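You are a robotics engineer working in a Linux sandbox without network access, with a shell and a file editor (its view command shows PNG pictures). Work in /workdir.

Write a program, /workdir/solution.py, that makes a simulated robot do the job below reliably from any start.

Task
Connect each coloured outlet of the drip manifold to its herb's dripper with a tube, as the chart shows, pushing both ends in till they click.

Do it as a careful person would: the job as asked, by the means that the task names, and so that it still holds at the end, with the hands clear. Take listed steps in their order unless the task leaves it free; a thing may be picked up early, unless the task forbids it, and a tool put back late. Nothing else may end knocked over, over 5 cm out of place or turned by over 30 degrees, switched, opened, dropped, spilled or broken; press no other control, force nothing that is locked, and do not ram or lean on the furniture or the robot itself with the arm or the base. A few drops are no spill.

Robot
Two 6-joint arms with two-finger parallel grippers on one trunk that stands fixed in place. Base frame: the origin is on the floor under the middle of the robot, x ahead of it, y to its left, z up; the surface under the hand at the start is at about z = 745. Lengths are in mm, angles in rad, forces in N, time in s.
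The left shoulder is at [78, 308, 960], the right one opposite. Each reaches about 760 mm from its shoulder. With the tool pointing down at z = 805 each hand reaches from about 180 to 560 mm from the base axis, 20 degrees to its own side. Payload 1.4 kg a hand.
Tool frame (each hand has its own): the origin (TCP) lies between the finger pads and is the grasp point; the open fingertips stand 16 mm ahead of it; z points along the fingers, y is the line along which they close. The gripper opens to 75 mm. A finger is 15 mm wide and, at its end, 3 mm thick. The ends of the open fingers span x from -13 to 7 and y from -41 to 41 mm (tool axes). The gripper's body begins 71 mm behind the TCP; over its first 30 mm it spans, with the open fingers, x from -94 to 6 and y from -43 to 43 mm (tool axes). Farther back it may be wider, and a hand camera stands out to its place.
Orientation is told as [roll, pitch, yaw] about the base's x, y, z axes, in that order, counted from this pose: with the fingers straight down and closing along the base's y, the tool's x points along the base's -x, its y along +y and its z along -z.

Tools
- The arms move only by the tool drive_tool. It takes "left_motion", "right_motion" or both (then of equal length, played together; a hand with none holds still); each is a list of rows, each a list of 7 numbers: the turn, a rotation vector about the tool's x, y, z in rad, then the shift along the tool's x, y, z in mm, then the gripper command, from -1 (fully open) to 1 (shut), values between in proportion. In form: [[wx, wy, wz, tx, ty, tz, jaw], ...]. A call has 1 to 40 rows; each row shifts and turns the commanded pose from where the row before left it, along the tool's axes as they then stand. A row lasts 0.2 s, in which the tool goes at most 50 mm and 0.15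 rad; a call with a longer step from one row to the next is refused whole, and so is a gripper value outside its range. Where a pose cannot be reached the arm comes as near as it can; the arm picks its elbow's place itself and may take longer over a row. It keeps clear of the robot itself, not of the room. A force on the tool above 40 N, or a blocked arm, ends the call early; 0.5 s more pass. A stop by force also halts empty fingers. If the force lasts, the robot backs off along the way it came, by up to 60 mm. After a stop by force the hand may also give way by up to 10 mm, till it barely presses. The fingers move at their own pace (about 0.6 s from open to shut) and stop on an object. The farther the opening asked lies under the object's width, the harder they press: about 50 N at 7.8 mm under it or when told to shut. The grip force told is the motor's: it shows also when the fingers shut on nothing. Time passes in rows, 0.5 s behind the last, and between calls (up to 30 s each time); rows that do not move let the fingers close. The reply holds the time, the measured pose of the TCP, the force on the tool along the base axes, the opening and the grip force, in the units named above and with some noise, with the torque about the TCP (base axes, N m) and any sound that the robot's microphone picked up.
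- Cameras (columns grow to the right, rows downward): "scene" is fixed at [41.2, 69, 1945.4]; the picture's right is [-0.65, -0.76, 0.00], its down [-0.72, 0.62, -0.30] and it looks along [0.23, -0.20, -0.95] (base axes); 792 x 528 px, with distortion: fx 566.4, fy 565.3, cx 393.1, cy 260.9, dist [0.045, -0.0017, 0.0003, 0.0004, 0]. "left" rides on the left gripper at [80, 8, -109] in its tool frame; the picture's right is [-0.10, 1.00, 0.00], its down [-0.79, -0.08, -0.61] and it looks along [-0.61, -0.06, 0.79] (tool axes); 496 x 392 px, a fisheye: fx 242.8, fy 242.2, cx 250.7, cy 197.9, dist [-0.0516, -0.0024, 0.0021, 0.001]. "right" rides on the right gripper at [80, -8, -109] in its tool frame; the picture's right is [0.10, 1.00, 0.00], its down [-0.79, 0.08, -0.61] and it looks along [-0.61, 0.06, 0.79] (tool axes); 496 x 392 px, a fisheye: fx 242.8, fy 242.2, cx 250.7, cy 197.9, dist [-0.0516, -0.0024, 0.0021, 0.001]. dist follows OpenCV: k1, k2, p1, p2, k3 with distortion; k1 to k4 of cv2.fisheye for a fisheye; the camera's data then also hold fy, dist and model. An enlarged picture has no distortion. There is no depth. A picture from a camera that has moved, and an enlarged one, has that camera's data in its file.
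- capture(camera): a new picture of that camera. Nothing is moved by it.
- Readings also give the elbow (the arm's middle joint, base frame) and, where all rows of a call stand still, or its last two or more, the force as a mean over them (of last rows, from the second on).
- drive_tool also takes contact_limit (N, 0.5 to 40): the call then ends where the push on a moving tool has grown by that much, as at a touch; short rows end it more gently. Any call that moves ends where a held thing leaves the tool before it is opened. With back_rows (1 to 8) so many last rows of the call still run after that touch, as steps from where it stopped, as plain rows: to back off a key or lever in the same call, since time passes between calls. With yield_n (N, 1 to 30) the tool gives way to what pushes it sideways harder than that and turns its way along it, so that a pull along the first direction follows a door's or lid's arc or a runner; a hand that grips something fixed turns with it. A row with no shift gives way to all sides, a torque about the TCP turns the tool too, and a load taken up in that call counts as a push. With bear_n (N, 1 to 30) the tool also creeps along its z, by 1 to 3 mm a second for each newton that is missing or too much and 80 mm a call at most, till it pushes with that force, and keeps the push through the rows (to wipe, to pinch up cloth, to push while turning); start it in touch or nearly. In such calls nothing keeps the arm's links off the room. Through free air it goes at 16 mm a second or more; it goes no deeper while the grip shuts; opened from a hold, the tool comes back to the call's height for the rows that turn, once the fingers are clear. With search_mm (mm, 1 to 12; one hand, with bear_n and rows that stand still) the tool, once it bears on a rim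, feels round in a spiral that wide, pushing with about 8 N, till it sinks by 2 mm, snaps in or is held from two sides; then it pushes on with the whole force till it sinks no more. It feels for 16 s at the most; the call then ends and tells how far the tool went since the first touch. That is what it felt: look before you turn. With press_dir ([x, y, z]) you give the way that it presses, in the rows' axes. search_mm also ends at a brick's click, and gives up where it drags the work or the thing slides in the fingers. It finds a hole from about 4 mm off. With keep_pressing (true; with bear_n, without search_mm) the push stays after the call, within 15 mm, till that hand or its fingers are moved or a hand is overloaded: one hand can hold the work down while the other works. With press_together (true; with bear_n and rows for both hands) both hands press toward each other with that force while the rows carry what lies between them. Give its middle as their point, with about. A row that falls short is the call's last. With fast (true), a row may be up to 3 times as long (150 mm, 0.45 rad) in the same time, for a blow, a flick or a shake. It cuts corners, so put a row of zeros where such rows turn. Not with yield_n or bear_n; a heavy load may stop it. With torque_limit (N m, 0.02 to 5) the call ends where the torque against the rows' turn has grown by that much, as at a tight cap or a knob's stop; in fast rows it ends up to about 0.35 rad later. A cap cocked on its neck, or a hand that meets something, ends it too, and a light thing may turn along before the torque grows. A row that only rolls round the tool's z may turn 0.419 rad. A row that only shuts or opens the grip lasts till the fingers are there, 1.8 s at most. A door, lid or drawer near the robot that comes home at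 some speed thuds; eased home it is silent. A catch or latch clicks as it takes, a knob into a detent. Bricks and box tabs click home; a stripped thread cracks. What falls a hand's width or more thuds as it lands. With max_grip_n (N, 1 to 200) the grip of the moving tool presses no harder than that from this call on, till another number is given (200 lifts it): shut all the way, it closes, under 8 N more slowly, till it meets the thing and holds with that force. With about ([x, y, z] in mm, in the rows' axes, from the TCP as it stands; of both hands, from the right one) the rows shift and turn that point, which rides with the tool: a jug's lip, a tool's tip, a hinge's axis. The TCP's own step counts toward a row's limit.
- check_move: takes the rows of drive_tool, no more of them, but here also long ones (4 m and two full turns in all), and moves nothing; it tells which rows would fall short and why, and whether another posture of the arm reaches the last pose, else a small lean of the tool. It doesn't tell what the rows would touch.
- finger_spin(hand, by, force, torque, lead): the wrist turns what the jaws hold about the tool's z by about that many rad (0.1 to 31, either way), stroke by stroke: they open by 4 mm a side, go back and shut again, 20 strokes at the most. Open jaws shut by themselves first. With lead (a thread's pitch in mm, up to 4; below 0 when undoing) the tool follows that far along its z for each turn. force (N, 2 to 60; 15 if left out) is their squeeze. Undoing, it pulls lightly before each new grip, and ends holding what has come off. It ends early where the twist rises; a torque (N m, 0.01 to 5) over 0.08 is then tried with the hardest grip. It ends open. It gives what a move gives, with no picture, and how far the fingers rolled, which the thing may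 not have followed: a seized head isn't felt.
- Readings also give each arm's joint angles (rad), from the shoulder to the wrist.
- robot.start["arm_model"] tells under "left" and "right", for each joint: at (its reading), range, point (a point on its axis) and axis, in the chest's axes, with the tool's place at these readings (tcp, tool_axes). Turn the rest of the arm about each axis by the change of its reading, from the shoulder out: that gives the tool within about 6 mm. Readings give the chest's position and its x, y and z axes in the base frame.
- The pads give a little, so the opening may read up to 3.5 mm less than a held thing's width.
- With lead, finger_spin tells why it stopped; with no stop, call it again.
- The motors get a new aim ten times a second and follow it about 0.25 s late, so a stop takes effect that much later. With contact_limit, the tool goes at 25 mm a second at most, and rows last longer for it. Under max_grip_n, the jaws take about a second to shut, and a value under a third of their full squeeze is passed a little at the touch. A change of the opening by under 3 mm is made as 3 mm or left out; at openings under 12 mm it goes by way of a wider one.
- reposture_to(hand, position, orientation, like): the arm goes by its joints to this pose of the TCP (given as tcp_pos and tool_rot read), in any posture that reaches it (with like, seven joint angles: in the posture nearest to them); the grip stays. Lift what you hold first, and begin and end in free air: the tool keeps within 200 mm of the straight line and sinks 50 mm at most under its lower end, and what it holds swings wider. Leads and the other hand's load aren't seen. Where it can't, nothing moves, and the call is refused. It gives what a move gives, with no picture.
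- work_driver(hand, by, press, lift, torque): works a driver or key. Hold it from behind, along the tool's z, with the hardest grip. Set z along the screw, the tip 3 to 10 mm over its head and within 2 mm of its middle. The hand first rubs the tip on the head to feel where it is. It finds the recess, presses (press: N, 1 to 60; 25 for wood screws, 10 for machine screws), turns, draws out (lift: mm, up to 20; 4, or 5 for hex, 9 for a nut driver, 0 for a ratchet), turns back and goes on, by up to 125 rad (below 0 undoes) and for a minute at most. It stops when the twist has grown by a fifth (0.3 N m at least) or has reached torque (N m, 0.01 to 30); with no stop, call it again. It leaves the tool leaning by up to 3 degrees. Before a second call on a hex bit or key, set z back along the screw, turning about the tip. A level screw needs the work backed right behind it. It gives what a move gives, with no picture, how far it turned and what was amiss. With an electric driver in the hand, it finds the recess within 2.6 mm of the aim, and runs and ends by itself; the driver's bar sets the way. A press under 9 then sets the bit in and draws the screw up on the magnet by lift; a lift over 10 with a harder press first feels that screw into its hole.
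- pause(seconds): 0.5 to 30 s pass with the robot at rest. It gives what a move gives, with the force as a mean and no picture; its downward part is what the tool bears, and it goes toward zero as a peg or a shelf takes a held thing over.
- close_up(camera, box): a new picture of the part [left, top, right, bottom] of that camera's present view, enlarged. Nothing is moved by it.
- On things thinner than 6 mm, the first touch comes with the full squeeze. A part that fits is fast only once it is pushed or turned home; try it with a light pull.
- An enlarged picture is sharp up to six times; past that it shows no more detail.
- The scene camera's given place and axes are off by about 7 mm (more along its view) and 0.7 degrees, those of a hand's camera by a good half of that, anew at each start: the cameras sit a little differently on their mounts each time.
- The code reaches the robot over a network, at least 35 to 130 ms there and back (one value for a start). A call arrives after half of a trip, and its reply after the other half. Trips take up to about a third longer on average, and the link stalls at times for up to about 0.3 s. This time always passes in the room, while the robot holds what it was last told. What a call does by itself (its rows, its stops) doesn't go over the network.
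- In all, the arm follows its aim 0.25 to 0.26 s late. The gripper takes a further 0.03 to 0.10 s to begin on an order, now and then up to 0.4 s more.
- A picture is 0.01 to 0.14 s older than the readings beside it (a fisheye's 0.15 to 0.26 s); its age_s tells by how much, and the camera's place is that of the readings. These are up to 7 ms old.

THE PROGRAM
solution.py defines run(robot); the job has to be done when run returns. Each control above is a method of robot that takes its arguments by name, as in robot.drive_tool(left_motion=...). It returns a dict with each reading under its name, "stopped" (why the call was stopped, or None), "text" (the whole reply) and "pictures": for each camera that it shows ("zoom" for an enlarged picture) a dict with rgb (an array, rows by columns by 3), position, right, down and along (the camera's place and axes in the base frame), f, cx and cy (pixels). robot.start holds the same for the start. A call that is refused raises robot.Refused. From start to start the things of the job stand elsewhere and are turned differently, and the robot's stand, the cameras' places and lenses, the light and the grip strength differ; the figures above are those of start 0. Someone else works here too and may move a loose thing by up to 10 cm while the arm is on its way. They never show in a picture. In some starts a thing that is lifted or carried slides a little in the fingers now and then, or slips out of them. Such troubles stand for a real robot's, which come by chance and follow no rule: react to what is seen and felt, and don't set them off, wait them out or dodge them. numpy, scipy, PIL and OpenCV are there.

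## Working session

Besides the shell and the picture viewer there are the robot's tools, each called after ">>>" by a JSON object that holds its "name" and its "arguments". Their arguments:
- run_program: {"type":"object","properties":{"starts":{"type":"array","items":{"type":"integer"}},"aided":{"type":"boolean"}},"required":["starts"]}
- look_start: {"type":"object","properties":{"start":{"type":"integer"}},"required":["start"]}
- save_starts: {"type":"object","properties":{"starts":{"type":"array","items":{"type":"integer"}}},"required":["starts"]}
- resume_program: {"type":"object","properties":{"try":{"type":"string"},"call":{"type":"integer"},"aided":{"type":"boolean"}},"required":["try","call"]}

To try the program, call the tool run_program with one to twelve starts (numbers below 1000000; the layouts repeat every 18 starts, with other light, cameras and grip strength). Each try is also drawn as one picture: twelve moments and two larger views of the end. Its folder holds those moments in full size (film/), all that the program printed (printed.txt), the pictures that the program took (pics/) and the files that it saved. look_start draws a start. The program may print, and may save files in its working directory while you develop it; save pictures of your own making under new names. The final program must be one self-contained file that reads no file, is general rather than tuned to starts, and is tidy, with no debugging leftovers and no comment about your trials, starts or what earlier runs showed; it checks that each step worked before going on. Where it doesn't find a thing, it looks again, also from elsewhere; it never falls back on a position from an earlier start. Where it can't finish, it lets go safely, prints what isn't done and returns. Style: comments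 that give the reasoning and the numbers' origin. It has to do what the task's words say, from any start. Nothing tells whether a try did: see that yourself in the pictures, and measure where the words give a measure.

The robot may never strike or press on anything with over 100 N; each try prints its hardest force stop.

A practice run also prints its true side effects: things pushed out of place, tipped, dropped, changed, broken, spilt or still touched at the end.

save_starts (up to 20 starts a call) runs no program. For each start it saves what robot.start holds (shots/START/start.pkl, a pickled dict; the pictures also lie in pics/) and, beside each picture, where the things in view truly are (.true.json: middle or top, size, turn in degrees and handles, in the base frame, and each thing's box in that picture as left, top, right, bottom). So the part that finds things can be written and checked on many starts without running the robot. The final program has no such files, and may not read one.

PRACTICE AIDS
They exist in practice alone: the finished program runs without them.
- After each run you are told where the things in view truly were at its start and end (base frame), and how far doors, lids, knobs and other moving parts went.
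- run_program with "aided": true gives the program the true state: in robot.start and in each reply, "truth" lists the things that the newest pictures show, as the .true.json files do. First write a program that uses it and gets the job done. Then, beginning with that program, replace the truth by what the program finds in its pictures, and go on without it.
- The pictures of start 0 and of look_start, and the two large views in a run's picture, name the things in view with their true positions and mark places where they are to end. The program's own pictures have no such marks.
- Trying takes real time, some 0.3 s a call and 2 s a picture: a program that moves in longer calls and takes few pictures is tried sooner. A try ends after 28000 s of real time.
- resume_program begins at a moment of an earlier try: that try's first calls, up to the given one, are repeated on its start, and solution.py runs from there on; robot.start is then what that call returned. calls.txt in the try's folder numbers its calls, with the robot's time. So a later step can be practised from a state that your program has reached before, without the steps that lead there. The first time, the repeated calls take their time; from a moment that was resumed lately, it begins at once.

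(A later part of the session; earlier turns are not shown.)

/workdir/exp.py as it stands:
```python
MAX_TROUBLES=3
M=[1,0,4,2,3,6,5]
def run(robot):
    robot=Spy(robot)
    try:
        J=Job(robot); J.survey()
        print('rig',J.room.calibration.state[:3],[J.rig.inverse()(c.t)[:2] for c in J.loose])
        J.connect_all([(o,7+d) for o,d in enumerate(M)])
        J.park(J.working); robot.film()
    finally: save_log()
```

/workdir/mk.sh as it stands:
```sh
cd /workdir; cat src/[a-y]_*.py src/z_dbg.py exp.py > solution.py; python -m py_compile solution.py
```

```bash
cd /workdir; cat src/k_job.py src/z_dbg.py dev.py sn2.py
```

```text
# ---------------------------------------------------------------- the job

class Job(Steps):
    """Finds the rig, reads the chart and connects one tube after the other."""

    def __init__(self, robot):
        super().__init__(robot)
        self.loose, self.plans, self.laid, self.failed = [], {}, {}, []

    # ------------------------------------------------------------ getting to know the table

    def survey(self):
        """Finds the rig from above, then lets each hand see it in several postures to calibrate its arm."""
        for arm in self.arms:
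            arm.drive(arm.path_through([PARKED], 45))
        scene = View(self.robot.capture(camera='scene')['pictures']['scene'])
        rig, clarity = search_rig(scene)
        print('rig', rig.t, clarity); self.robot.box = scene.box_around(rig([50, 0, 80]), 400)  #dbg
        self.room = Room(Calibration(rig))
        for arm in self.arms:
            arm.calibration = self.room.calibration
        for arm, side in zip(self.arms, (1, -1)):
            for y, x, z, yaw, lean in ((110, 60, 205, 0, 5), (170, 20, 130, -100, 10), (-60, 70, 175, 50, 30),
                                       (150, 0, 120, 0, -25), (100, 20, 140, 80, 20)):
                poses = (Pose(self.rig([x, side * (y + out), z]), tool_axes(side * yaw * DEG, lean * DEG))
                         for out in np.arange(0, 400, 25))
                pose = next((pose for pose in poses if self.room.cost(arm, pose, 75.) < 0.5), None)
                if pose:
                    self.travel(arm, pose, TABLE + 200)
                    view = arm.look()
                    r = arm.sight_rig(view)
                    note('survey', view, rig=r)  #dbg
            self.look_for_loose([(-10, side * 335, 0)])

    def look_at(self, target, yaw, distance=260., arm=None):
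        """A picture of this place, with the calibration refreshed by it, and the arm that took it."""
        likeliest = self.arms[int(target[1] < 0)] if arm is None else arm
        for arm in sorted(self.arms, key=lambda other: other is not likeliest):
            pose = self.viewpoint(arm, target, distance, yaw)
            if pose:
                arm.jaw = JAW_OPEN
                self.travel(arm, pose)
                view = arm.look()
                r = arm.sight_rig(view)
                note('zone', view, rig=r)  #dbg
                return arm, view
        raise Trouble('there is no pose to look from')

    def look_for_loose(self, places):
        """Adds the loose tubes' connectors that are seen from these places (x, y in the rig's frame, yaw in degrees)."""
        within_reach = lambda point: any(norm((point - arm.kin.base)[:2]) < 520 for arm in self.arms)
        for x, y, yaw in places:
            target = self.rig([x, y, 0])
            own = self.arms[int(y < 0)] if abs(y) > 300 else None
            arm, view = self.look_at(target, yaw * DEG, arm=own)
            for connector in self.connectors_in(arm, view, lambda p: within_reach(p) and norm(p - target) < 230):
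                if all(norm(middle_of(connector) - middle_of(other)) > 13 for other in self.loose):
                    self.loose.append(connector)
        print('loose', [(*self.rig.inverse()(c.t).round().astype(int).tolist(), round(azimuth_of(-c.z) / DEG)) for c in self.loose])  #dbg

    # ------------------------------------------------------------ the first end

    def plan(self, pairs):
        """How each arm would lay each tube, given those before it."""
        room = Room(self.room.calibration)
        room.filled, room.joined = set(self.room.filled), list(self.room.joined)
        for pair in pairs:
            self.plans[pair] = best_laying(room, self.arms, pair, self.failed)
            room.filled |= set(pair)
            room.joined.append(pair)

    def choose_tube(self, pairs):
        """The arm and the loose connector for the first of these pairs, so that the later ones get theirs too.

        Also tells whether that connector has to be moved to a better place first.
        """
        direct = np.array([[best_grasp(self.room, arm, c)[0] for c in self.loose] for arm in self.arms])
        taking = np.minimum(direct, 8.)
        laying = np.array([[self.plans[pair][arm][0] for pair in pairs] for arm in self.arms])
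        apart = np.array([[norm(self.rig(SOCKETS[pair[0]]) - c.t) for c in self.loose] for pair in pairs])
        costs = np.minimum(laying[:, :, None] + taking[:, None, :] + apart / 300, 50.)
        chosen = dict(zip(*linear_sum_assignment(costs.min(0) - 50. * (np.arange(len(pairs)) == 0)[:, None])))
        if 0 not in chosen or costs[:, 0, chosen[0]].min() >= 50:
            raise Trouble('no loose tube is within reach')
        which = costs[:, 0, chosen[0]].argmin()
        return self.arms[which], self.loose.pop(chosen[0]), direct[which, chosen[0]] == np.inf

    def move_tube(self, connector):
        """Takes a connector that lies badly in any way, and puts its tube down in a better place."""
        arm = min(self.arms, key=lambda arm: any_grasp(self.room, arm, connector)[0])
        print('MOVE', arm.hand, self.robot.n)  #dbg
        self.take(arm, connector, any_grasp)
        self.put_down(arm, self.loose)

    def start_tube(self, pairs):
        """Plugs a loose tube in at one socket of the first pair."""
        for _ in range(3):
            arm, connector, lies_badly = self.choose_tube(pairs)
            if not lies_badly:
                break
            self.move_tube(connector)
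            self.loose = []
            self.look_for_loose(BESIDE)
        _, first, azimuth = self.plans[pairs[0]][arm]
        print('TUBE', pairs[0], arm.hand, first, round(azimuth / DEG), self.robot.n, self.robot.t)  #dbg
        self.lay_and_plug(arm, first, azimuth, self.take(arm, connector))

    def lay_and_plug(self, arm, first, azimuth, held):
        self.laid[first] = azimuth
        self.plug(arm, first, *self.lay(arm, first, azimuth, held), held)
        self.robot.film()  #dbg

    # ------------------------------------------------------------ the second end

    def find_free_end(self, first, arm):
        """The other connector of the tube that is plugged in at first. The tube leads from its tail to the socket."""
        anchor = self.rig(SOCKETS[first])

        def unlike(c):
            out = (middle_of(c) - anchor) * [1, 1, 0]
            lay_there_before = any(norm(middle_of(c) - middle_of(o)) < 12 and c.z @ o.z > 0.9 for o in self.loose)
            return max(0., norm(out) - 270) / 25 + max(0., 170 - norm(out)) / 120 + 2 * lay_there_before \\
                + (norm(cross(unit(out), c.z * [1, 1, 0])) + 2 * max(0., -unit(out) @ c.z)) * 1.5 + 0.3 * (c.z[2] > -0.2)

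        for turn in np.array([0, 60, -60, 120, -120, 180]) * DEG:
            expected = landing(self.room, first, self.laid[first] + turn)
            if self.rig.inverse()(expected.t)[0] < -160:
                continue
            arm, view = self.look_at(expected.t, self.laid[first] + turn + np.pi, arm=arm)
            found = self.connectors_in(arm, view, lambda point: norm((point - anchor)[:2]) < 350)
            print('  candidates', [(round(unlike(c), 1), *self.rig.inverse()(c.t).round().astype(int).tolist()) for c in found])  #dbg
            if found and min(map(unlike, found)) < 1:
                return min(found, key=unlike)
        return None

    def finish_tube(self, first, second, lay_anew):
        """Takes the free end of the tube that is plugged in at first, and plugs it in at second."""
        finishing = {arm: best_finishing(self.room, arm, first, second)[0] for arm in self.arms}
        cost = lambda arm, c: best_grasp(self.room, arm, c)[0] + finishing[arm]
        expected = landing(self.room, first, self.laid[first])
        connector = self.find_free_end(first, min(self.arms, key=lambda arm: cost(arm, expected)))
        if connector:
            arm = min(self.arms, key=lambda arm: cost(arm, connector))
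            d = connector.t - self.rig(SOCKETS[first]); print(' E2', arm.hand, self.robot.n, 'landed', round(norm(d[:2])), round(azimuth_of(d) / DEG), round(tilt_of(connector) / DEG), round(azimuth_of(connector.z) / DEG), 'cost', cost(arm, connector))  #dbg
        if connector is None or lay_anew or cost(arm, connector) == np.inf:
            toward = azimuth_of(connector.t - self.rig(SOCKETS[first])) if connector else self.laid[first]
            return self.lay_again(first, second, toward)
        held = self.take(arm, connector)
        self.plug(arm, second, *self.bring(arm, first, second, held), held)
        self.robot.film()  #dbg

    def lay_again(self, first, second, toward):
        """Where the free end cannot be had, the tube is pulled out again and laid another way."""
        self.failed.append((first, self.laid[first]))
        room = Room(self.room.calibration)
        room.filled, room.joined = self.room.filled - {first}, self.room.joined
        plans = best_laying(room, self.arms, (first, second), self.failed)
        arm = min(self.arms, key=lambda arm: plans[arm][0] + best_plugging(room, arm, first, PUSH_SLANT, toward, 30 * DEG)[0])
        if plans[arm][0] == np.inf:
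            raise Trouble('the tube cannot be laid in another way')
        print('RELAY', arm.hand, plans[arm], self.robot.n)  #dbg
        self.lay_and_plug(arm, *plans[arm][1:], self.unplug(arm, first, toward))

    # ------------------------------------------------------------ all of it

    def recover(self, pair):
        """After a step that failed: whatever the hand still holds is put down, and the hand goes up."""
        arm, plugged = self.working, self.room.filled & set(pair)
        if arm is None:
            return
        try:
            if arm.jaw == JAW_SHUT and arm.width > 3:
                arm.grip(JAW_SHUT, max_grip_n=200)
                arm.move(self.above(arm, arm.pose, arm.pose.t[2] + 30), speed=10, free=False)
                if len(plugged) == 1 and self.taken_at:
                    self.swing(arm, *plugged, raised(self.taken_at, 12))
                elif not plugged:
                    self.put_down(arm, self.loose)
        except Trouble as trouble:
            print('  recover:', trouble)  #dbg
            pass
        try:
            self.let_go(arm)
        except Trouble as trouble:
            print('  recover:', trouble)  #dbg
            pass

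    def connect(self, pairs):
        """Connects the first of these pairs; tells whether that worked."""
        pair, setbacks = pairs[0], 0
        for _ in range(12):
            plugged = self.room.filled & set(pair)
            try:
                if len(plugged) == 2:
                    self.room.joined.append(pair)
                    return True
                if plugged:
                    self.finish_tube(*plugged, *(set(pair) - plugged), lay_anew=setbacks >= 3)
                else:
                    if setbacks or not self.loose:
                        self.loose = []
                        self.look_for_loose(BESIDE)
                        if setbacks > 1 or len(self.loose) < len(pairs):
                            self.look_for_loose(ELSEWHERE)
                        self.plan(pairs[:1])
                    self.start_tube(pairs)
                setbacks = 0
            except Trouble as trouble:
                print('TROUBLE', trouble, self.robot.n); self.robot.film(); self.robot.trouble()  #dbg
                setbacks += 1
                self.recover(pair)
        return False

    def connect_all(self, pairs):
        pairs = sorted(pairs, key=lambda pair: abs(SOCKETS[pair[1], 1]) + 0.1 * abs(SOCKETS[pair[0], 1]))
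        self.plan(pairs)
        while pairs:
            if not self.connect(pairs): return  #dbg
            pairs.pop(0)


BESIDE = [(-10, 335, 0), (-10, -335, 0)]
ELSEWHERE = [(20, -110, 0), (20, 110, 0), (150, 400, 0), (150, -400, 0)]

import pickle, time as _time
np.set_printoptions(precision=1, suppress=True, linewidth=200)
LOG = []; NOTES = []
class Spy:
    def __init__(s, robot, pics=False):
        s._r = robot; s.start = robot.start; s.Refused = robot.Refused; s._pics = pics; s.truth = []; s.n = 0; s.t = 0; s.box = None; s.grip = None; s.troubles = 0
        LOG.append(('start', {}, dict(robot.start)))
    def __getattr__(s, name):
        def f(**k):
            r = getattr(s._r, name)(**k); s.n += 1; s.t = r.get('time', s.t)
            if 'truth' in r: s.truth = r['truth']
            if 'left_gripper_force' in r: s.grip = (r['left_gripper_force'], r['right_gripper_force'])
            LOG.append((name, k, {a: b for a, b in r.items() if s._pics or a != 'pictures'}))
            odd = [f'{a}={b}' for a, b in r.items() if (a == 'stopped' and b) or not (a.startswith(('left_', 'right_', 'chest')) or a in ('stopped', 'text', 'pictures', 'time', 'truth') or 'allow a turn' in a)]
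            odd = [o for o in odd if not o.startswith(('taken', 'stopped in row')) and 'times; it has' not in o]
            if odd and name != 'check_move': print('     #', s.n, str(odd)[:260])
            return r
        return f
    def film(s):
        if s.box: note('scene', View(s.close_up(camera='scene', box=s.box)['pictures']['zoom']))
    def trouble(s):
        s.troubles += 1
        if s.troubles > MAX_TROUBLES: raise SystemError('enough')
    def near(s, p):
        c = [t for t in s.truth if 'conn' in t['name']]
        if not c: return None
        t = min(c, key=lambda t: norm(np.array(t['centre']) - p)); return t['centre'], t.get('yaw'), t.get('tilt')
def note(tag, view, **k):
    d = dict(view.__dict__); d.pop('soft'); d['rgb'] = cv2.imencode('.png', view.rgb)[1]
    NOTES.append((tag, len(LOG) - 1, d, {a: ((b.t, b.R) if isinstance(b, Pose) else b) for a, b in k.items()}))
def save_log():
    pickle.dump(LOG, open('log.pkl', 'wb')); pickle.dump(NOTES, open('notes.pkl', 'wb'))
import sys,glob,json,pickle,time,os
for _f in sorted(glob.glob('/workdir/src/[a-y]_*.py')): exec(compile(open(_f).read(),_f,'exec'))
np.set_printoptions(precision=2, suppress=True, linewidth=170)
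from mont import mont
def start(s): return pickle.load(open(f'/workdir/shots/{s}/start.pkl','rb'))
def rundir(r):
    if r=='last': return sorted(glob.glob('/workdir/runs/*'))[-1]
    r=str(r); a,_,b=r.partition(':'); return sorted(glob.glob(f'/workdir/runs/{int(a):03d}_start{b or chr(42)}'))[0]
def loadpic(f):
    c=json.load(open(f[:-4]+'.json'))
    for k in ('position','right','down','along','dist'):
        if k in c: c[k]=np.array(c[k],float)
    c['rgb']=np.array(Image.open(f).convert('RGB')); return c
def pic(r,n,cam=''): return loadpic(glob.glob(f'{rundir(r)}/pics/{n:03d}_{cam}*.png')[0])
def truth(s):
    C={}
    for f in glob.glob(f'/workdir/shots/{s}/pics/*.true.json'):
        for t in json.load(open(f))['things']:
            if t['name']=='tube connector': C[tuple(t['centre'])]=t['yaw']
    return C
def log(r): return pickle.load(open(rundir(r)+'/log.pkl','rb'))
def rpy2R(r): return Rotation.from_euler('xyz', r).as_matrix() @ np.diag([-1.,1,-1])
def draw(v, things, s=2):
    im = cv2.resize(v.rgb, None, fx=s, fy=s, interpolation=cv2.INTER_CUBIC)
    for X, col in things:
        for u in v.project(X).reshape(-1,2):
            if np.all(np.abs(u)<3000): cv2.circle(im, (int(round((u[0] + .5) * s * 4 - 2)), int(round((u[1] + .5) * s * 4 - 2))), 4, col, -1, cv2.LINE_AA, 2)
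    return im
def notes(r):
    out=[]
    for tag,n,d,k in pickle.load(open(rundir(r)+'/notes.pkl','rb')):
        v=View.__new__(View); v.__dict__=dict(d); v.rgb=cv2.imdecode(d['rgb'],1); v.soft=cv2.GaussianBlur(v.rgb.astype(np.float32),(0,0),0.7)
        out.append((tag,n,v,{a:(Pose(*b) if isinstance(b,tuple) and len(b)==2 and np.shape(b[1])==(3,3) else b) for a,b in k.items()}))
    return out
def show_note(nt,s=1):
    tag,n,v,k=nt; th=[]
    if k.get('conn') is not None: th+=[(g[0][g[2]>0],(255,0,255)) for g in connector_outline()(v,k['conn'])]+[(k['conn']([[0,0,10]]),(255,255,0))]
    if k.get('rig') is not None: X=rig_outline(range(14))(v,k['rig'])[0][0]; th.append((X[v.shows(X)],(0,255,0)))
    if k.get('tool') is not None: th.append((k['tool']([[5,sg*k.get('w',13)/2,z] for sg in(-1,1) for z in(16,8,0)]),(255,128,0)))
    im=draw(v,th,s); cv2.putText(im,f'{n} {tag}',(4,22),0,0.8,(255,255,0),2); return im
# python sn2.py COLS WIDTH run:start/sel,sel ...
exec(open('/workdir/dev.py').read())
ims=[]
for a in sys.argv[3:]:
    r,_,sel=a.partition('/'); sel=[s for s in sel.split(',') if s]
    def want(nt):
        for s in sel:
            if s.isdigit():
                if nt[1]==int(s): return True
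            elif s[0].isdigit() and '-' in s:
                a,b=map(int,s.split('-'))
                if a<=nt[1]<=b: return True
            elif s==nt[0]: return True
        return not sel
    ims+=[show_note(n) for n in notes(r) if want(n)]
mont(ims,'/workdir/v/a.png',int(sys.argv[1]),int(sys.argv[2]))
```

```bash
cd /workdir; sed -i 's/lay_there_before \\\\$/lay_there_before \\/' src/k_job.py; sh mk.sh && echo OK; python -m pyflakes solution.py 2>/dev/null | head
```

```text
OK
```

>>> {"name": "run_program", "arguments": {"starts": [2,6], "aided": true}}

```text
start 2: the program crashed; ended at 586 s after 394 calls; force stops 0; side effects: drip tube b is still touched; drip tube is still touched; picture: runs/027_start2/film.png
truly, at the start (base frame, mm): drip tube middle [507.0, 332.0, 749.0]; tube connector middle [347.0, 324.0, 752.0], turned -87.0 degrees; tube connector middle [666.0, 340.0, 752.0], turned -87.0 degrees; drip tube middle [506.0, -320.0, 749.0]; tube connector middle [348.0, -294.0, 752.0], turned -99.0 degrees; tube connector middle [664.0, -346.0, 752.0], turned -99.0 degrees; drip tube middle [422.0, 289.0, 749.0]; tube connector middle [262.0, 300.0, 752.0], turned -94.0 degrees; tube connector middle [582.0, 278.0, 752.0], turned -94.0 degrees; drip tube middle [431.0, -286.0, 749.0]; tube connector middle [272.0, -272.0, 752.0], turned -95.0 degrees; tube connector middle [591.0, -299.0, 752.0], turned -95.0 degrees; drip tube middle [433.0, 386.0, 749.0]; tube connector middle [273.0, 392.0, 752.0], turned -93.0 degrees; tube connector middle [593.0, 378.0, 752.0], turned -93.0 degrees; drip tube middle [470.0, -396.0, 749.0]
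truly, at the end (base frame, mm): drip tube middle [506.0, 333.0, 749.0]; tube connector middle [347.0, 324.0, 752.0], turned -87.0 degrees; tube connector middle [666.0, 341.0, 752.0], turned -87.0 degrees; drip tube middle [506.0, -320.0, 749.0]; tube connector middle [348.0, -294.0, 752.0], turned -99.0 degrees; tube connector middle [664.0, -346.0, 752.0], turned -99.0 degrees; drip tube middle [476.0, 366.0, 755.0]; tube connector middle [324.0, 372.0, 756.0], turned -80.0 degrees; tube connector middle [635.0, 375.0, 752.0], turned -82.0 degrees; drip tube middle [364.0, 27.0, 930.0]; tube connector middle [330.0, 0.0, 807.0], turned 12.0 degrees; tube connector middle [426.0, 60.0, 905.0], turned -45.0 degrees; drip tube middle [399.0, 17.0, 872.0]; tube connector middle [330.0, -55.0, 808.0], turned 177.0 degrees; tube connector middle [435.0, 1.0, 856.0], turned -134.0 degrees; drip tube middle [470.0, -396.0, 749.0]
] tip [17.9 -0.6 21.4]
     # 393 ['stopped=stopped in row 11 (left hand): the arm was blocked (hand on something outside); the commanded pose is now the measured one', 'stops so far=1']
TROUBLE stopped in row 11 (left hand): the arm was blocked (hand on something outside); the commanded pose is now the measured one 393
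Traceback (most recent call last):
  File "solution.py", line 1759, in connect
    self.finish_tube(*plugged, *(set(pair) - plugged), lay_anew=setbacks >= 3)
    ~~~~~~~~~~~~~~~~^^^^^^^^^^^^^^^^^^^^^^^^^^^^^^^^^^^^^^^^^^^^^^^^^^^^^^^^^^
  File "solution.py", line 1710, in finish_tube
    self.plug(arm, second, *self.bring(arm, first, second, held), held)
    ~~~~~~~~~^^^^^^^^^^^^^^^^^^^^^^^^^^^^^^^^^^^^^^^^^^^^^^^^^^^^^^^^^^
  File "solution.py", line 1481, in plug
    held, top = self.enter(arm, socket, top, yaw, held)
                ~~~~~~~~~~^^^^^^^^^^^^^^^^^^^^^^^^^^^^^
  File "solution.py", line 1454, in enter
    arm.move(plug_pose(top, yaw, held, -3.), speed=4, force=-UP * 6., at=held(TIP))
    ~~~~~~~~^^^^^^^^^^^^^^^^^^^^^^^^^^^^^^^^^^^^^^^^^^^^^^^^^^^^^^^^^^^^^^^^^^^^^^^
  File "solution.py", line 886, in move
    self.drive(self.path_through(stations, speed))
    ~~~~~~~~~~^^^^^^^^^^^^^^^^^^^^^^^^^^^^^^^^^^^^
  File "solution.py", line 855, in drive
    raise Trouble(reply['stopped'] or 'the arm fell short')
<run_path>.Trouble: stopped in row 11 (left hand): the arm was blocked (hand on something outside); the commanded pose is now the measured one

During handling of the above exception, another exception occurred:

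Traceback (most recent call last):
  File "solution.py", line 1825, in run
    J.connect_all([(o,7+d) for o,d in enumerate(M)])
    ~~~~~~~~~~~~~^^^^^^^^^^^^^^^^^^^^^^^^^^^^^^^^^^^
  File "solution.py", line 1779, in connect_all
    if not self.connect(pairs): return  #dbg
           ~~~~~~~~~~~~^^^^^^^
  File "solution.py", line 1770, in connect
    print('TROUBLE', trouble, self.robot.n); self.robot.film(); self.robot.trouble()  #dbg
                                                                ~~~~~~~~~~~~~~~~~~^^
  File "solution.py", line 1808, in trouble
    if s.troubles > MAX_TROUBLES: raise SystemError('enough')
                                  ^^^^^^^^^^^^^^^^^^^^^^^^^^^
SystemError: enough

start 6: the program crashed; ended at 371 s after 210 calls; force stops 0; side effects: none; picture: runs/027_start6/film.png
truly, at the start (base frame, mm): drip tube middle [478.0, 364.0, 749.0]; tube connector middle [318.0, 360.0, 752.0], turned -89.0 degrees; tube connector middle [638.0, 367.0, 752.0], turned -89.0 degrees; drip tube middle [556.0, -234.0, 749.0]; tube connector middle [396.0, -226.0, 752.0], turned -94.0 degrees; tube connector middle [716.0, -240.0, 752.0], turned -93.0 degrees; drip tube middle [465.0, 410.0, 749.0]; tube connector middle [305.0, 415.0, 752.0], turned -92.0 degrees; tube connector middle [625.0, 407.0, 752.0], turned -92.0 degrees; drip tube middle [562.0, -324.0, 749.0]; tube connector middle [402.0, -322.0, 752.0], turned -91.0 degrees; tube connector middle [723.0, -326.0, 752.0], turned -91.0 degrees; drip tube middle [525.0, 428.0, 749.0]; tube connector middle [365.0, 424.0, 752.0], turned -90.0 degrees; tube connector middle [685.0, 430.0, 752.0], turned -89.0 degrees; drip tube middle [518.0, -387.0, 749.0]
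truly, at the end (base frame, mm): drip tube middle [378.0, -90.0, 825.0]; tube connector middle [380.0, -6.0, 807.0], turned -179.0 degrees; tube connector middle [340.0, -84.0, 752.0], turned -169.0 degrees; drip tube middle [556.0, -234.0, 749.0]; tube connector middle [396.0, -226.0, 752.0], turned -94.0 degrees; tube connector middle [716.0, -240.0, 752.0], turned -93.0 degrees; drip tube middle [465.0, 410.0, 749.0]; tube connector middle [305.0, 415.0, 752.0], turned -92.0 degrees; tube connector middle [625.0, 407.0, 752.0], turned -92.0 degrees; drip tube middle [562.0, -324.0, 749.0]; tube connector middle [402.0, -322.0, 752.0], turned -91.0 degrees; tube connector middle [723.0, -326.0, 752.0], turned -91.0 degrees; drip tube middle [525.0, 428.0, 749.0]; tube connector middle [365.0, 424.0, 752.0], turned -90.0 degrees; tube connector middle [685.0, 430.0, 752.0], turned -89.0 degrees; drip tube middle [518.0, -387.0, 749.0]
oat64(6.0), 11, -376, 5), (np.float64(3.4), -45, -124, 3), (np.float64(9.3), -33, -467, 5), (np.float64(4.0), 6, -277, 6)]
TROUBLE there is no pose to look from 178
  candidates [(np.float64(4.3), -40, -123, 5), (np.float64(6.3), 18, -378, 7), (np.float64(1.8), 20, -277, 14)]
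  candidates [(np.float64(6.1), 11, -376, 4), (np.float64(4.2), 4, -278, 4), (np.float64(9.3), -32, -467, 5), (np.float64(3.4), -44, -124, 6)]
TROUBLE there is no pose to look from 194
  candidates [(np.float64(4.3), -40, -123, 5), (np.float64(6.2), 18, -378, 7), (np.float64(3.0), -40, -134, 7), (np.float64(1.8), 21, -277, 13)]
  candidates [(np.float64(4.2), 2, -280, 0), (np.float64(3.4), -44, -124, 4), (np.float64(5.7), 13, -375, 6)]
TROUBLE there is no pose to look from 209
Traceback (most recent call last):
  File "solution.py", line 1759, in connect
    self.finish_tube(*plugged, *(set(pair) - plugged), lay_anew=setbacks >= 3)
    ~~~~~~~~~~~~~~~~^^^^^^^^^^^^^^^^^^^^^^^^^^^^^^^^^^^^^^^^^^^^^^^^^^^^^^^^^^
  File "solution.py", line 1702, in finish_tube
    connector = self.find_free_end(first, min(self.arms, key=lambda arm: cost(arm, expected)))
  File "solution.py", line 1690, in find_free_end
    arm, view = self.look_at(expected.t, self.laid[first] + turn + np.pi, arm=arm)
                ~~~~~~~~~~~~^^^^^^^^^^^^^^^^^^^^^^^^^^^^^^^^^^^^^^^^^^^^^^^^^^^^^^
  File "solution.py", line 1608, in look_at
    raise Trouble('there is no pose to look from')
<run_path>.Trouble: there is no pose to look from

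During handling of the above exception, another exception occurred:

Traceback (most recent call last):
  File "solution.py", line 1825, in run
    J.connect_all([(o,7+d) for o,d in enumerate(M)])
    ~~~~~~~~~~~~~^^^^^^^^^^^^^^^^^^^^^^^^^^^^^^^^^^^
  File "solution.py", line 1779, in connect_all
    if not self.connect(pairs): return  #dbg
           ~~~~~~~~~~~~^^^^^^^
  File "solution.py", line 1770, in connect
    print('TROUBLE', trouble, self.robot.n); self.robot.film(); self.robot.trouble()  #dbg
                                                                ~~~~~~~~~~~~~~~~~~^^
  File "solution.py", line 1808, in trouble
    if s.troubles > MAX_TROUBLES: raise SystemError('enough')
                                  ^^^^^^^^^^^^^^^^^^^^^^^^^^^
SystemError: enough
```

```bash
cd /workdir; cut -c1-220 runs/027_start2/printed.txt | head -260
```

```text
rig [340.   0. 745.] 2.127317234833445
loose [(-69, 395, 6, -3), (-17, 492, 7, -28), (-80, 303, 3, -4), (6, 325, 5, 4), (-73, 304, 10, 1), (-63, 395, 10, -56)]
loose [(-68, 391, 6, -3), (-15, 488, 6, -28), (-81, 299, 3, -4), (5, 320, 4, 4), (-74, 300, 9, 1), (-62, 390, 9, -56), (-72, -271, 0, -4), (-31, -390, 6, -2), (7, -294, 5, -7)]
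rig [320.9   3.2 745.8] [array([-68. , 391.1]), array([-14.8, 487.6]), array([-80.7, 298.8]), array([  5.2, 319.8]), array([-73.7, 299.7]), array([-61.9, 390.5]), array([ -71.8, -271. ]), array([ -31.3, -389.9]), array([
TUBE (4, 10) left 4 -100 34 67.9
  grasp [ 0.  0. 68.] 34.0
  rest q 0.62 tilt 91 az 179 [-60.4 393.9   5.5] ([273.0, 392.0, 752.0], -93.0, 90)
  grasp [ 0.  0. 68.] 34.0
  rest q 0.54 tilt 91 az 179 [-60.6 394.5   5. ] ([273.0, 392.0, 752.0], -93.0, 90)
  rest q 0.54 tilt 91 az 179 [-60.6 393.4   5.3] ([273.0, 392.0, 752.0], -93.0, 90)
  miss 0.6 [ 0.7 -1.3 -0.2] [-3.2 -0.1  2.6]
  held slant 66.8 lat -0.2 face [11.6 -0.3 18. ] over 15.6 q 0.80 tilt 89.8 w 12.6 ([273.0, 393.0, 786.0], -91.0, 90)
  lay az -100 yaw -100 slant 20 lay yaw -100
  held slant 65.5 lat -1.0 face [13.1  0.3 15.8] over 16.1 q 0.70 tilt 39.1 w 12.6 ([324.0, -84.0, 826.0], 169.0, 42)
     socket q 0.98 [ 0.3 -1.8 -0.9] tip [14.4 -0.7 15.1]
  pivot push 3.0 short 0.6 dz -3.3 give 5.9 [ 0.2 -3.  -0.1] (5.0, 0.0)
  pivot push 3.1 short -1.1 dz -0.8 give 5.8 [-1.8 -2.2  0.9] (4.7, 0.1)
  held slant 22.5 lat -0.3 face [ 3.1 -0.3 26.4] over 18.5 q 0.91 tilt 3.4 w 12.6 ([324.0, -68.0, 818.0], 174.0, 2)
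     socket q 0.98 [-1.4 -3.4 -0.5] tip [12.8 -4.4  2.5]
  held slant 22.9 lat -0.2 face [ 2.8 -0.6 26.7] over 18.7 q 0.81 tilt 0.1 w 12.6 ([328.0, -60.0, 823.0], 174.0, 1)
     socket q 0.96 [ 0.2 -2.2 -0.9] tip [ 3.  -1.   6.9]
  held slant 24.8 lat -0.2 face [ 3.1 -0.1 27. ] over 19.0 q 0.79 tilt 2.2 w 12.6 ([330.0, -56.0, 813.0], 174.0, 1)
     socket q 0.81 [-1.4 -1.9 -1.9] tip [-0.4 -0.1 -4.2]
  press 15.0 [-1.3  1.1 12.6] ([330.0, -56.0, 811.0], 174.0, 1)
     # 67 ['heard=snap']
  press 22.0 [ 1.1 -1.8 20.4] ([330.0, -56.0, 807.0], 174.0, 1)
  held slant 26.4 lat -0.2 face [ 2.4 -0.9 28. ] over 19.4 q 0.76 tilt 3.0 w 12.6 ([330.0, -56.0, 807.0], 174.0, 1)
     socket q 0.84 [-2.5 -3.2 -1.7] tip [ -0.2  -0.1 -10.6]
  candidates [(np.float64(6.5), -30, -389, 3), (np.float64(0.1), -68, -303, 6), (np.float64(1.2), -66, -271, 6), (np.float64(4.5), 7, -292, 7), (np.float64(0.2), -51, -303, 161)]
 E2 right 80 landed 257 -104 59 -107 cost 0.6046614944455858
  grasp [ 0.  0. 68.] 34.0
  rest q 0.32 tilt 58 az -107 [ -64.7 -295.1   11.3] ([266.0, -296.0, 756.0], 162.0, 59)
  grasp [ 0.  0. 68.] 34.0
  rest q 0.38 tilt 61 az -109 [ -64.2 -294.6   10.6] ([266.0, -296.0, 756.0], 162.0, 59)
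  rest q 0.48 tilt 60 az -108 [ -64.3 -294.5   11.1] ([266.0, -296.0, 756.0], 162.0, 59)
  miss -1.8 [-1.2 -1.6 -2. ] [-0.3  0.   0.6]
  held slant 68.2 lat -0.5 face [10.8  1.2 13.2] over 12.9 q 0.75 tilt 60.9 w 12.6 ([263.0, -295.0, 793.0], 160.0, 60)
  bring yaw 129 slant 20
  held slant 74.4 lat -0.1 face [11.3  1.4 11.4] over 12.8 q 0.33 tilt 46.3 w 12.6 ([417.0, 22.0, 875.0], -142.0, 40)
     socket q 0.97 [-2.9  2.2 -3. ] tip [12.8  0.8 18.6]
  pivot push 3.0 short -5.6 dz -2.0 give 5.7 [-0.8  0.9 -1.7] (0.1, 3.7)
  pivot push 2.0 short 3.6 dz 0.3 give 5.7 [-3.   0.7 -0.1] (0.0, 4.2)
  pivot push 2.6 short 2.3 dz 0.3 give 5.7 [-2.2  1.6 -0.5] (0.1, 4.2)
  pivot push 3.0 short 1.3 dz 0.5 give 5.7 [-1.9  2.6 -0.4] (0.0, 3.8)
  held slant 28.2 lat -0.1 face [ 4.8  1.1 19.7] over 13.1 q 0.78 tilt 7.0 w 13.0 ([431.0, 11.0, 876.0], -132.0, 6)
     socket q 0.98 [-5.3  4.1 -3.1] tip [11.3 -4.9 12.4]
  held slant 31.1 lat -0.4 face [ 4.8  1.2 20.2] over 13.5 q 0.66 tilt 2.5 w 13.0 ([433.0, 2.0, 867.0], -132.0, 0)
     socket q 0.94 [-5.1  4.8 -3. ] tip [0.3 0.4 3.5]
  held slant 31.9 lat -0.4 face [ 4.8  1.2 20.8] over 13.9 q 0.81 tilt 1.1 w 13.0 ([433.0, 3.0, 865.0], -132.0, 2)
     socket q 0.96 [-4.2  3.2 -4.5] tip [ 1.3 -0.8  0.8]
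  held slant 31.8 lat -0.3 face [ 4.7  1.7 20.4] over 13.6 q 0.71 tilt 0.2 w 13.0 ([434.0, 0.0, 865.0], -132.0, 3)
     socket q 0.94 [-4.5  3.1 -4.9] tip [-0.7  0.3  0.7]
  held slant 24.0 lat 1.3 face [ 5.5  1.5 18.3] over 12.0 q 0.65 tilt 7.4 w 13.0 ([436.0, -1.0, 861.0], -133.0, 3)
     socket q 0.81 [-5.4  4.3 -4.7] tip [-3.4  0.  -1.4]
  held slant 27.2 lat 0.3 face [ 4.8  1.2 19.6] over 13.0 q 0.74 tilt 4.1 w 13.0 ([433.0, 1.0, 861.0], -133.0, 6)
     socket q 0.81 [-5.8  5.5 -4.5] tip [-2.7 -0.  -2. ]
  press 15.0 [-1.3 -0.8 12.6] ([434.0, 1.0, 860.0], -132.0, 3)
     # 130 ['heard=snap']
  press 22.0 [ 0.2  0.1 18.9] ([434.0, 0.0, 855.0], -132.0, 3)
  held slant 20.3 lat 1.0 face [ 6.3  1.2 16.9] over 10.9 q 0.60 tilt 4.0 w 13.0 ([434.0, 0.0, 856.0], -133.0, 4)
     socket q 0.79 [-5.6  5.6 -4. ] tip [-4.7 -0.2 -5.5]
TUBE (3, 9) left 9 -135 135 205.7
  grasp [ 0.  0. 60.] 34.0
  rest q -0.19 tilt 24 az 124 [-59.4 387.1  18.4] ([262.0, 300.0, 752.0], -94.0, 90)
TROUBLE the connector is not where it was seen 138
loose [(-78, 302, 4, -1), (-22, 494, 3, -5), (-74, 303, 9, 10), (8, 324, -2, 6), (-72, -270, -1, -3), (-31, -389, 6, -2), (7, -293, 6, -8)]
TUBE (3, 9) left 9 -135 152 234.8
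  grasp [15.  0. 68.] 34.0
  rest q 0.82 tilt 91 az 177 [-69.1 300.5   6. ] ([262.0, 300.0, 752.0], -94.0, 90)
  grasp [  0. -14.  84.] 34.0
  rest q 0.71 tilt 90 az 178 [-68.3 301.6   5.3] ([262.0, 300.0, 752.0], -94.0, 90)
  rest q 0.57 tilt 89 az 176 [-68.9 302.1   6.2] ([262.0, 300.0, 752.0], -94.0, 90)
  miss 0.9 [0.6 0.7 0.9] [ 0.1 -1.   4.7]
  held slant 91.6 lat -0.4 face [18.8 -0.2  7.3] over 19.8 q 0.54 tilt 97.6 w 12.6 ([260.0, 297.0, 785.0], -79.0, 90)
  lay az -135 yaw -125 slant 20 lay yaw -135
  held slant 86.7 lat -0.6 face [19.9 -0.4 10.1] over 21.0 q 0.53 tilt 47.4 w 12.6 ([411.0, 42.0, 873.0], 150.0, 46)
     socket q 0.96 [-1.2 -0.6 -4. ] tip [22.3  0.4 17.3]
  pivot push 3.0 short 4.8 dz -0.1 give 5.1 [-8.1 -3.  -1.1] (7.3, 0.1)
  pivot push 3.9 short 15.4 dz 0.7 give 5.1 [-6.3 -6.2 -0.3] (6.4, 0.0)
  pivot push 6.9 short 12.1 dz 0.3 give 5.1 [-6.1 -7.7 -0.4] (7.0, 0.1)
  pivot push 9.0 short 5.6 dz -0.3 give 5.2 [-4.8 -8.8 -0.6] (4.9, 0.1)
  held slant 88.1 lat -0.1 face [18.9 -0.7 10.4] over 20.0 q 0.63 tilt 47.2 w 12.6 ([429.0, 60.0, 871.0], 149.0, 47)
     socket q 0.99 [-2.6 -0.2 -3.4] tip [-2.8  4.3 14.3]
  pivot push 3.0 short 2.1 dz -1.0 give 5.1 [-3.4 -3.8  0.3] (4.7, 0.1)
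  pivot push 3.4 short 12.5 dz 1.6 give 5.1 [-5.2 -5.9  0. ] (4.1, 0.0)
  pivot push 5.9 short 10.7 dz 1.0 give 5.1 [-5.8 -6.2 -0.7] (4.7, 0.0)
  pivot push 8.0 short 9.0 dz -0.4 give 5.1 [-5.7 -7.7 -0.2] (4.5, 0.1)
  held slant 71.4 lat 1.1 face [16.5 -0.3 17.4] over 19.6 q 0.67 tilt 30.9 w 12.6 ([420.0, 56.0, 867.0], 153.0, 18)
     socket q 0.98 [-2.8 -0.7 -3.3] tip [ 9.3 -0.2  6.9]
  pivot push 3.0 short 1.1 dz -0.6 give 5.4 [-2.3 -3.5 -0.8] (6.4, 0.0)
  pivot push 3.2 short 11.1 dz 1.5 give 5.4 [-4.7 -3.6  0.6] (6.0, 0.0)
  pivot push 5.3 short 8.4 dz 1.1 give 5.4 [-3.7 -6.7 -0.2] (5.3, 0.1)
  pivot push 6.8 short 7.0 dz 1.5 give 5.4 [-1.5 -7.5  0.3] (5.7, 0.0)
  held slant 48.7 lat -0.3 face [12.2 -0.7 25.4] over 21.4 q 0.67 tilt 15.5 w 12.6 ([420.0, 58.0, 868.0], 153.0, 13)
     socket q 0.97 [-2.2 -1.2 -3.7] tip [15.3 -2.5  5.2]
  held slant 48.6 lat 0.2 face [11.9 -0.3 25.6] over 21.3 q 0.61 tilt 2.2 w 12.6 ([433.0, 61.0, 874.0], 153.0, 4)
     socket q 0.96 [-1.9 -1.1 -4.4] tip [11.3  5.6 10.9]
  held slant 47.1 lat 0.1 face [11.6 -0.5 26.2] over 21.6 q 0.78 tilt 2.1 w 12.6 ([432.0, 69.0, 865.0], 153.0, 3)
     socket q 0.88 [-3.3  0.7 -5.8] tip [5.5 0.5 0.5]
  held slant 47.4 lat 0.0 face [11.2 -0.7 26.2] over 21.3 q 0.73 tilt 0.8 w 12.6 ([433.0, 70.0, 865.0], 153.0, 2)
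     socket q 0.91 [-2.9  0.1 -5.8] tip [3.9 1.  0.5]
  held slant 49.2 lat 0.3 face [11.8 -0.9 25.8] over 21.3 q 0.85 tilt 0.9 w 12.6 ([433.0, 70.0, 865.0], 153.0, 2)
     socket q 0.87 [-3.4  0.6 -6. ] tip [3.1 1.7 0.5]
  held slant 47.3 lat -0.0 face [11.6 -0.8 25.9] over 21.4 q 0.77 tilt 3.1 w 12.6 ([436.0, 70.0, 865.0], 154.0, 4)
     socket q 0.83 [-4.1  0.1 -5.8] tip [2.7 3.9 0.7]
  held slant 46.9 lat 0.1 face [10.9 -0.6 26.5] over 21.3 q 0.83 tilt 1.3 w 12.6 ([432.0, 70.0, 865.0], 154.0, 2)
     socket q 0.91 [-2.9 -0.2 -5.6] tip [4.8 0.  0.4]
  held slant 47.4 lat -0.0 face [11.4 -0.7 26.4] over 21.5 q 0.81 tilt 0.6 w 12.6 ([434.0, 70.0, 865.0], 154.0, 1)
     socket q 0.91 [-3.4  0.4 -6. ] tip [3.1 2.1 0.4]
TROUBLE the spigot does not find the hole 237
loose [(-17, 374, 5, -2), (-18, 494, 5, -26), (9, 326, 7, 8), (-67, -272, 5, -12), (-31, -391, -2, -3), (7, -293, 5, -7)]
loose [(-17, 374, 5, -2), (-18, 494, 5, -26), (8, 326, 7, 8), (-67, -272, 5, -12), (-31, -391, -2, -3), (8, -293, 5, -7), (21, -291, 8, 134), (-25, -388, 5, 34), (20, 322, 8, -116)]
TUBE (3, 9) left 9 -135 269 406.4
  grasp [-30.   0.  60.] 34.0
  rest q 0.15 tilt 32 az 71 [ 23.1 325.7  15.4] ([347.0, 324.0, 752.0], -87.0, 90)
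TROUBLE the connector is not where it was seen 272
loose [(-16, 375, 5, -2), (-22, 496, 3, -6), (9, 326, -3, 7), (-31, -390, 6, -2), (-67, -273, 5, -10), (8, -294, 5, -7)]
loose [(-16, 374, 5, -2), (-22, 496, 3, -6), (9, 326, -3, 7), (-31, -390, 6, -2), (-67, -273, 5, -10), (8, -294, 5, -7), (23, -292, 7, 132), (9, 322, 10, -23), (22, -298, 10, -114), (26, -307, 31, -43)]
TUBE (3, 9) right 3 105 299 463.8
  grasp [ 0.  0. 60.] 34.0
  rest q 0.84 tilt 88 az 176 [ -56.  -272.5    1.4] ([272.0, -272.0, 752.0], -95.0, 90)
  grasp [ 0.  0. 84.] 34.0
  rest q 0.74 tilt 88 az 177 [ -55.6 -271.5    2.1] ([272.0, -272.0, 752.0], -95.0, 90)
  rest q 0.65 tilt 89 az 176 [ -56.7 -272.1    3.3] ([272.0, -272.0, 752.0], -95.0, 90)
  miss 0.1 [ 0.1 -0.7  0.3] [1.  0.2 3.8]
  held slant 85.7 lat -0.1 face [14.2  1.4 11.8] over 15.5 q 0.79 tilt 90.3 w 12.6 ([273.0, -271.0, 786.0], -95.0, 90)
  lay az 105 yaw 95 slant 20 lay yaw 105
  held slant 85.1 lat -0.0 face [13.9  1.4 11.8] over 15.1 q 0.73 tilt 40.3 w 12.6 ([327.0, 27.0, 823.0], 5.0, 42)
     socket q 0.63 [-0.7  0.9  2. ] tip [17.3  0.8 10.2]
  pivot push 3.0 short 2.2 dz 0.7 give 4.1 [0.8 3.1 0.1] (0.0, 6.5)
  pivot push 3.6 short 1.8 dz 1.4 give 4.0 [0.5 4.  0. ] (0.0, 5.2)
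  held slant 23.0 lat 0.2 face [ 6.7  1.4 23.2] over 17.1 q 0.70 tilt 22.2 w 12.6 ([327.0, 8.0, 820.0], 13.0, 20)
     socket q 0.56 [-1.7  1.   2.9] tip [18.   3.1  4.2]
  held slant 24.3 lat -0.0 face [ 7.4  1.3 23.1] over 17.2 q 0.53 tilt 1.2 w 12.6 ([331.0, -3.0, 825.0], 13.0, 2)
     socket q 0.71 [-2.6  4.2  0.7] tip [-4.1 -0.6  8.3]
  held slant 23.0 lat -0.0 face [ 6.9  1.1 23. ] over 16.9 q 0.60 tilt 1.1 w 12.6 ([330.0, 0.0, 813.0], 13.0, 1)
     socket q 0.56 [-1.9  2.6 -0.1] tip [ 0.2 -0.3 -3.5]
  press 15.0 [-2.6 -0.7 13.4] ([330.0, 0.0, 812.0], 13.0, 1)
     # 330 ['heard=snap']
  press 22.0 [ 0.3  1.9 18.8] ([330.0, 0.0, 807.0], 13.0, 1)
  held slant 26.2 lat 0.2 face [ 6.8  1.3 23.5] over 17.4 q 0.62 tilt 1.9 w 12.6 ([330.0, 0.0, 807.0], 13.0, 0)
     socket q 0.58 [-1.4  3.1  0.4] tip [ -0.5  -0.1 -10.2]
  candidates [(np.float64(0.1), -44, 249, 7), (np.float64(4.5), 7, 327, 3), (np.float64(7.7), -14, 379, -3)]
 E2 left 340 landed 253 101 53 104 cost 1.4990295517113077
  grasp [-15.   0.  76.] 23.0
  rest q 0.54 tilt 51 az 104 [-41.  239.4  14.1] ([288.0, 240.0, 758.0], 7.0, 54)
  grasp [-15.   0.  76.] 23.0
  rest q 0.62 tilt 52 az 104 [-42.  239.7  14.4] ([288.0, 240.0, 758.0], 7.0, 54)
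  rest q 0.63 tilt 52 az 104 [-42.3 239.5  14.8] ([288.0, 240.0, 758.0], 7.0, 54)
  miss -2.5 [-2.5  1.1 -0.5] [-0.2 -0.2 -0.1]
  held slant 85.2 lat -0.0 face [12.8  0.8  5.3] over 13.5 q 0.45 tilt 60.4 w 12.6 ([288.0, 239.0, 794.0], 7.0, 54)
  bring yaw -104 slant 20
  held slant 87.0 lat 0.4 face [12.7  0.7  5.5] over 13.5 q 0.48 tilt 42.2 w 12.6 ([425.0, 39.0, 873.0], -37.0, 34)
     socket q 0.97 [-0.4 -2.9 -2.2] tip [17.2  0.3 15.9]
  pivot push 3.0 short 2.4 dz -1.3 give 4.5 [-1.9 -4.2  0.1] (5.6, 0.1)
  pivot push 3.5 short 10.0 dz 0.7 give 4.4 [-3.7 -6.2  0.2] (5.2, 0.2)
  pivot push 5.8 short 8.4 dz 0.9 give 4.4 [-4.4 -7.9  3. ] (5.2, 0.0)
  pivot push 7.7 short 7.1 dz 1.4 give 4.4 [-2.8 -9.6  2.3] (5.8, 0.0)
  held slant 78.1 lat -0.2 face [10.3 -0.1 11. ] over 11.7 q 0.47 tilt 31.3 w 12.6 ([420.0, 53.0, 872.0], -39.0, 29)
     socket q 0.98 [-0.  -2.4 -1.4] tip [11.7 -9.5 11.1]
  pivot push 3.0 short 1.1 dz -2.6 give 4.9 [-1.3 -3.2 -0.6] (4.9, 0.0)
  pivot push 3.2 short 7.9 dz -0.3 give 4.8 [ 0.6 -5.5  0.5] (5.4, 0.1)
  pivot push 4.8 short 5.7 dz -0.9 give 4.8 [-3.7 -4.1 -0.5] (4.9, 0.0)
  pivot push 6.0 short 4.6 dz -1.0 give 4.8 [-1.9 -7.8  0.2] (5.3, 0.1)
  held slant 61.9 lat -0.1 face [ 8.4 -0.3 16.3] over 12.2 q 0.62 tilt 22.5 w 13.0 ([421.0, 57.0, 867.0], -42.0, 20)
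     socket q 0.94 [-0.1 -3.  -1.9] tip [10.8 -9.4  4.6]
  pivot push 3.0 short 0.5 dz -2.7 give 5.7 [-0.5 -4.1 -1.4] (6.7, 0.2)
  pivot push 3.1 short 8.7 dz -2.4 give 5.6 [-0.5 -5.4  0.7] (6.9, 0.1)
  pivot push 4.7 short 7.4 dz -1.9 give 5.6 [-0.8 -7.   0.2] (7.5, 0.1)
  pivot push 6.0 short 5.5 dz -0.3 give 5.6 [-2.5 -6.6  0. ] (5.3, 0.1)
  held slant 56.5 lat 0.2 face [ 7.7 -0.1 17.7] over 12.6 q 0.68 tilt 34.0 w 13.0 ([426.0, 54.0, 867.0], -41.0, 32)
     socket q 0.98 [-0.4 -3.7 -3.4] tip [ 9.9 -3.3  7.1]
  held slant 62.7 lat 0.8 face [ 7.   0.  18.6] over 12.0 q 0.60 tilt 5.0 w 13.0 ([429.0, 56.0, 885.0], -45.0, 3)
     socket q 0.98 [ 0.2 -1.2 -3. ] tip [17.9 -0.6 21.4]
     # 393 ['stopped=stopped in row 11 (left hand): the arm was blocked (hand on something outside); the commanded pose is now the measured one', 'stops so far=1']
TROUBLE stopped in row 11 (left hand): the arm was blocked (hand on something outside); the commanded pose is now the measured one 393
Traceback (most recent call last):
  File "solution.py", line 1759, in connect
    self.finish_tube(*plugged, *(set(pair) - plugged), lay_anew=setbacks >= 3)
    ~~~~~~~~~~~~~~~~^^^^^^^^^^^^^^^^^^^^^^^^^^^^^^^^^^^^^^^^^^^^^^^^^^^^^^^^^^
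  File "solution.py", line 1710, in finish_tube
    self.plug(arm, second, *self.bring(arm, first, second, held), held)
    ~~~~~~~~~^^^^^^^^^^^^^^^^^^^^^^^^^^^^^^^^^^^^^^^^^^^^^^^^^^^^^^^^^^
  File "solution.py", line 1481, in plug
    held, top = self.enter(arm, socket, top, yaw, held)
                ~~~~~~~~~~^^^^^^^^^^^^^^^^^^^^^^^^^^^^^
  File "solution.py", line 1454, in enter
    arm.move(plug_pose(top, yaw, held, -3.), speed=4, force=-UP * 6., at=held(TIP))
    ~~~~~~~~^^^^^^^^^^^^^^^^^^^^^^^^^^^^^^^^^^^^^^^^^^^^^^^^^^^^^^^^^^^^^^^^^^^^^^^
  File "solution.py", line 886, in move
    self.drive(self.path_through(stations, speed))
    ~~~~~~~~~~^^^^^^^^^^^^^^^^^^^^^^^^^^^^^^^^^^^^
  File "solution.py", line 855, in drive
    raise Trouble(reply['stopped'] or 'the arm fell short')
<run_path>.Trouble: stopped in row 11 (left hand): the arm was blocked (hand on something outside); the commanded pose is now the measured one

During handling of the above exception, another exception occurred:

Traceback (most recent call last):
  File "solution.py", line 1825, in run
    J.connect_all([(o,7+d) for o,d in enumerate(M)])
    ~~~~~~~~~~~~~^^^^^^^^^^^^^^^^^^^^^^^^^^^^^^^^^^^
  File "solution.py", line 1779, in connect_all
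    if not self.connect(pairs): return  #dbg
           ~~~~~~~~~~~~^^^^^^^
  File "solution.py", line 1770, in connect
    print('TROUBLE', trouble, self.robot.n); self.robot.film(); self.robot.trouble()  #dbg
                                                                ~~~~~~~~~~~~~~~~~~^^
  File "solution.py", line 1808, in trouble
    if s.troubles > MAX_TROUBLES: raise SystemError('enough')
                                  ^^^^^^^^^^^^^^^^^^^^^^^^^^^
SystemError: enough
```

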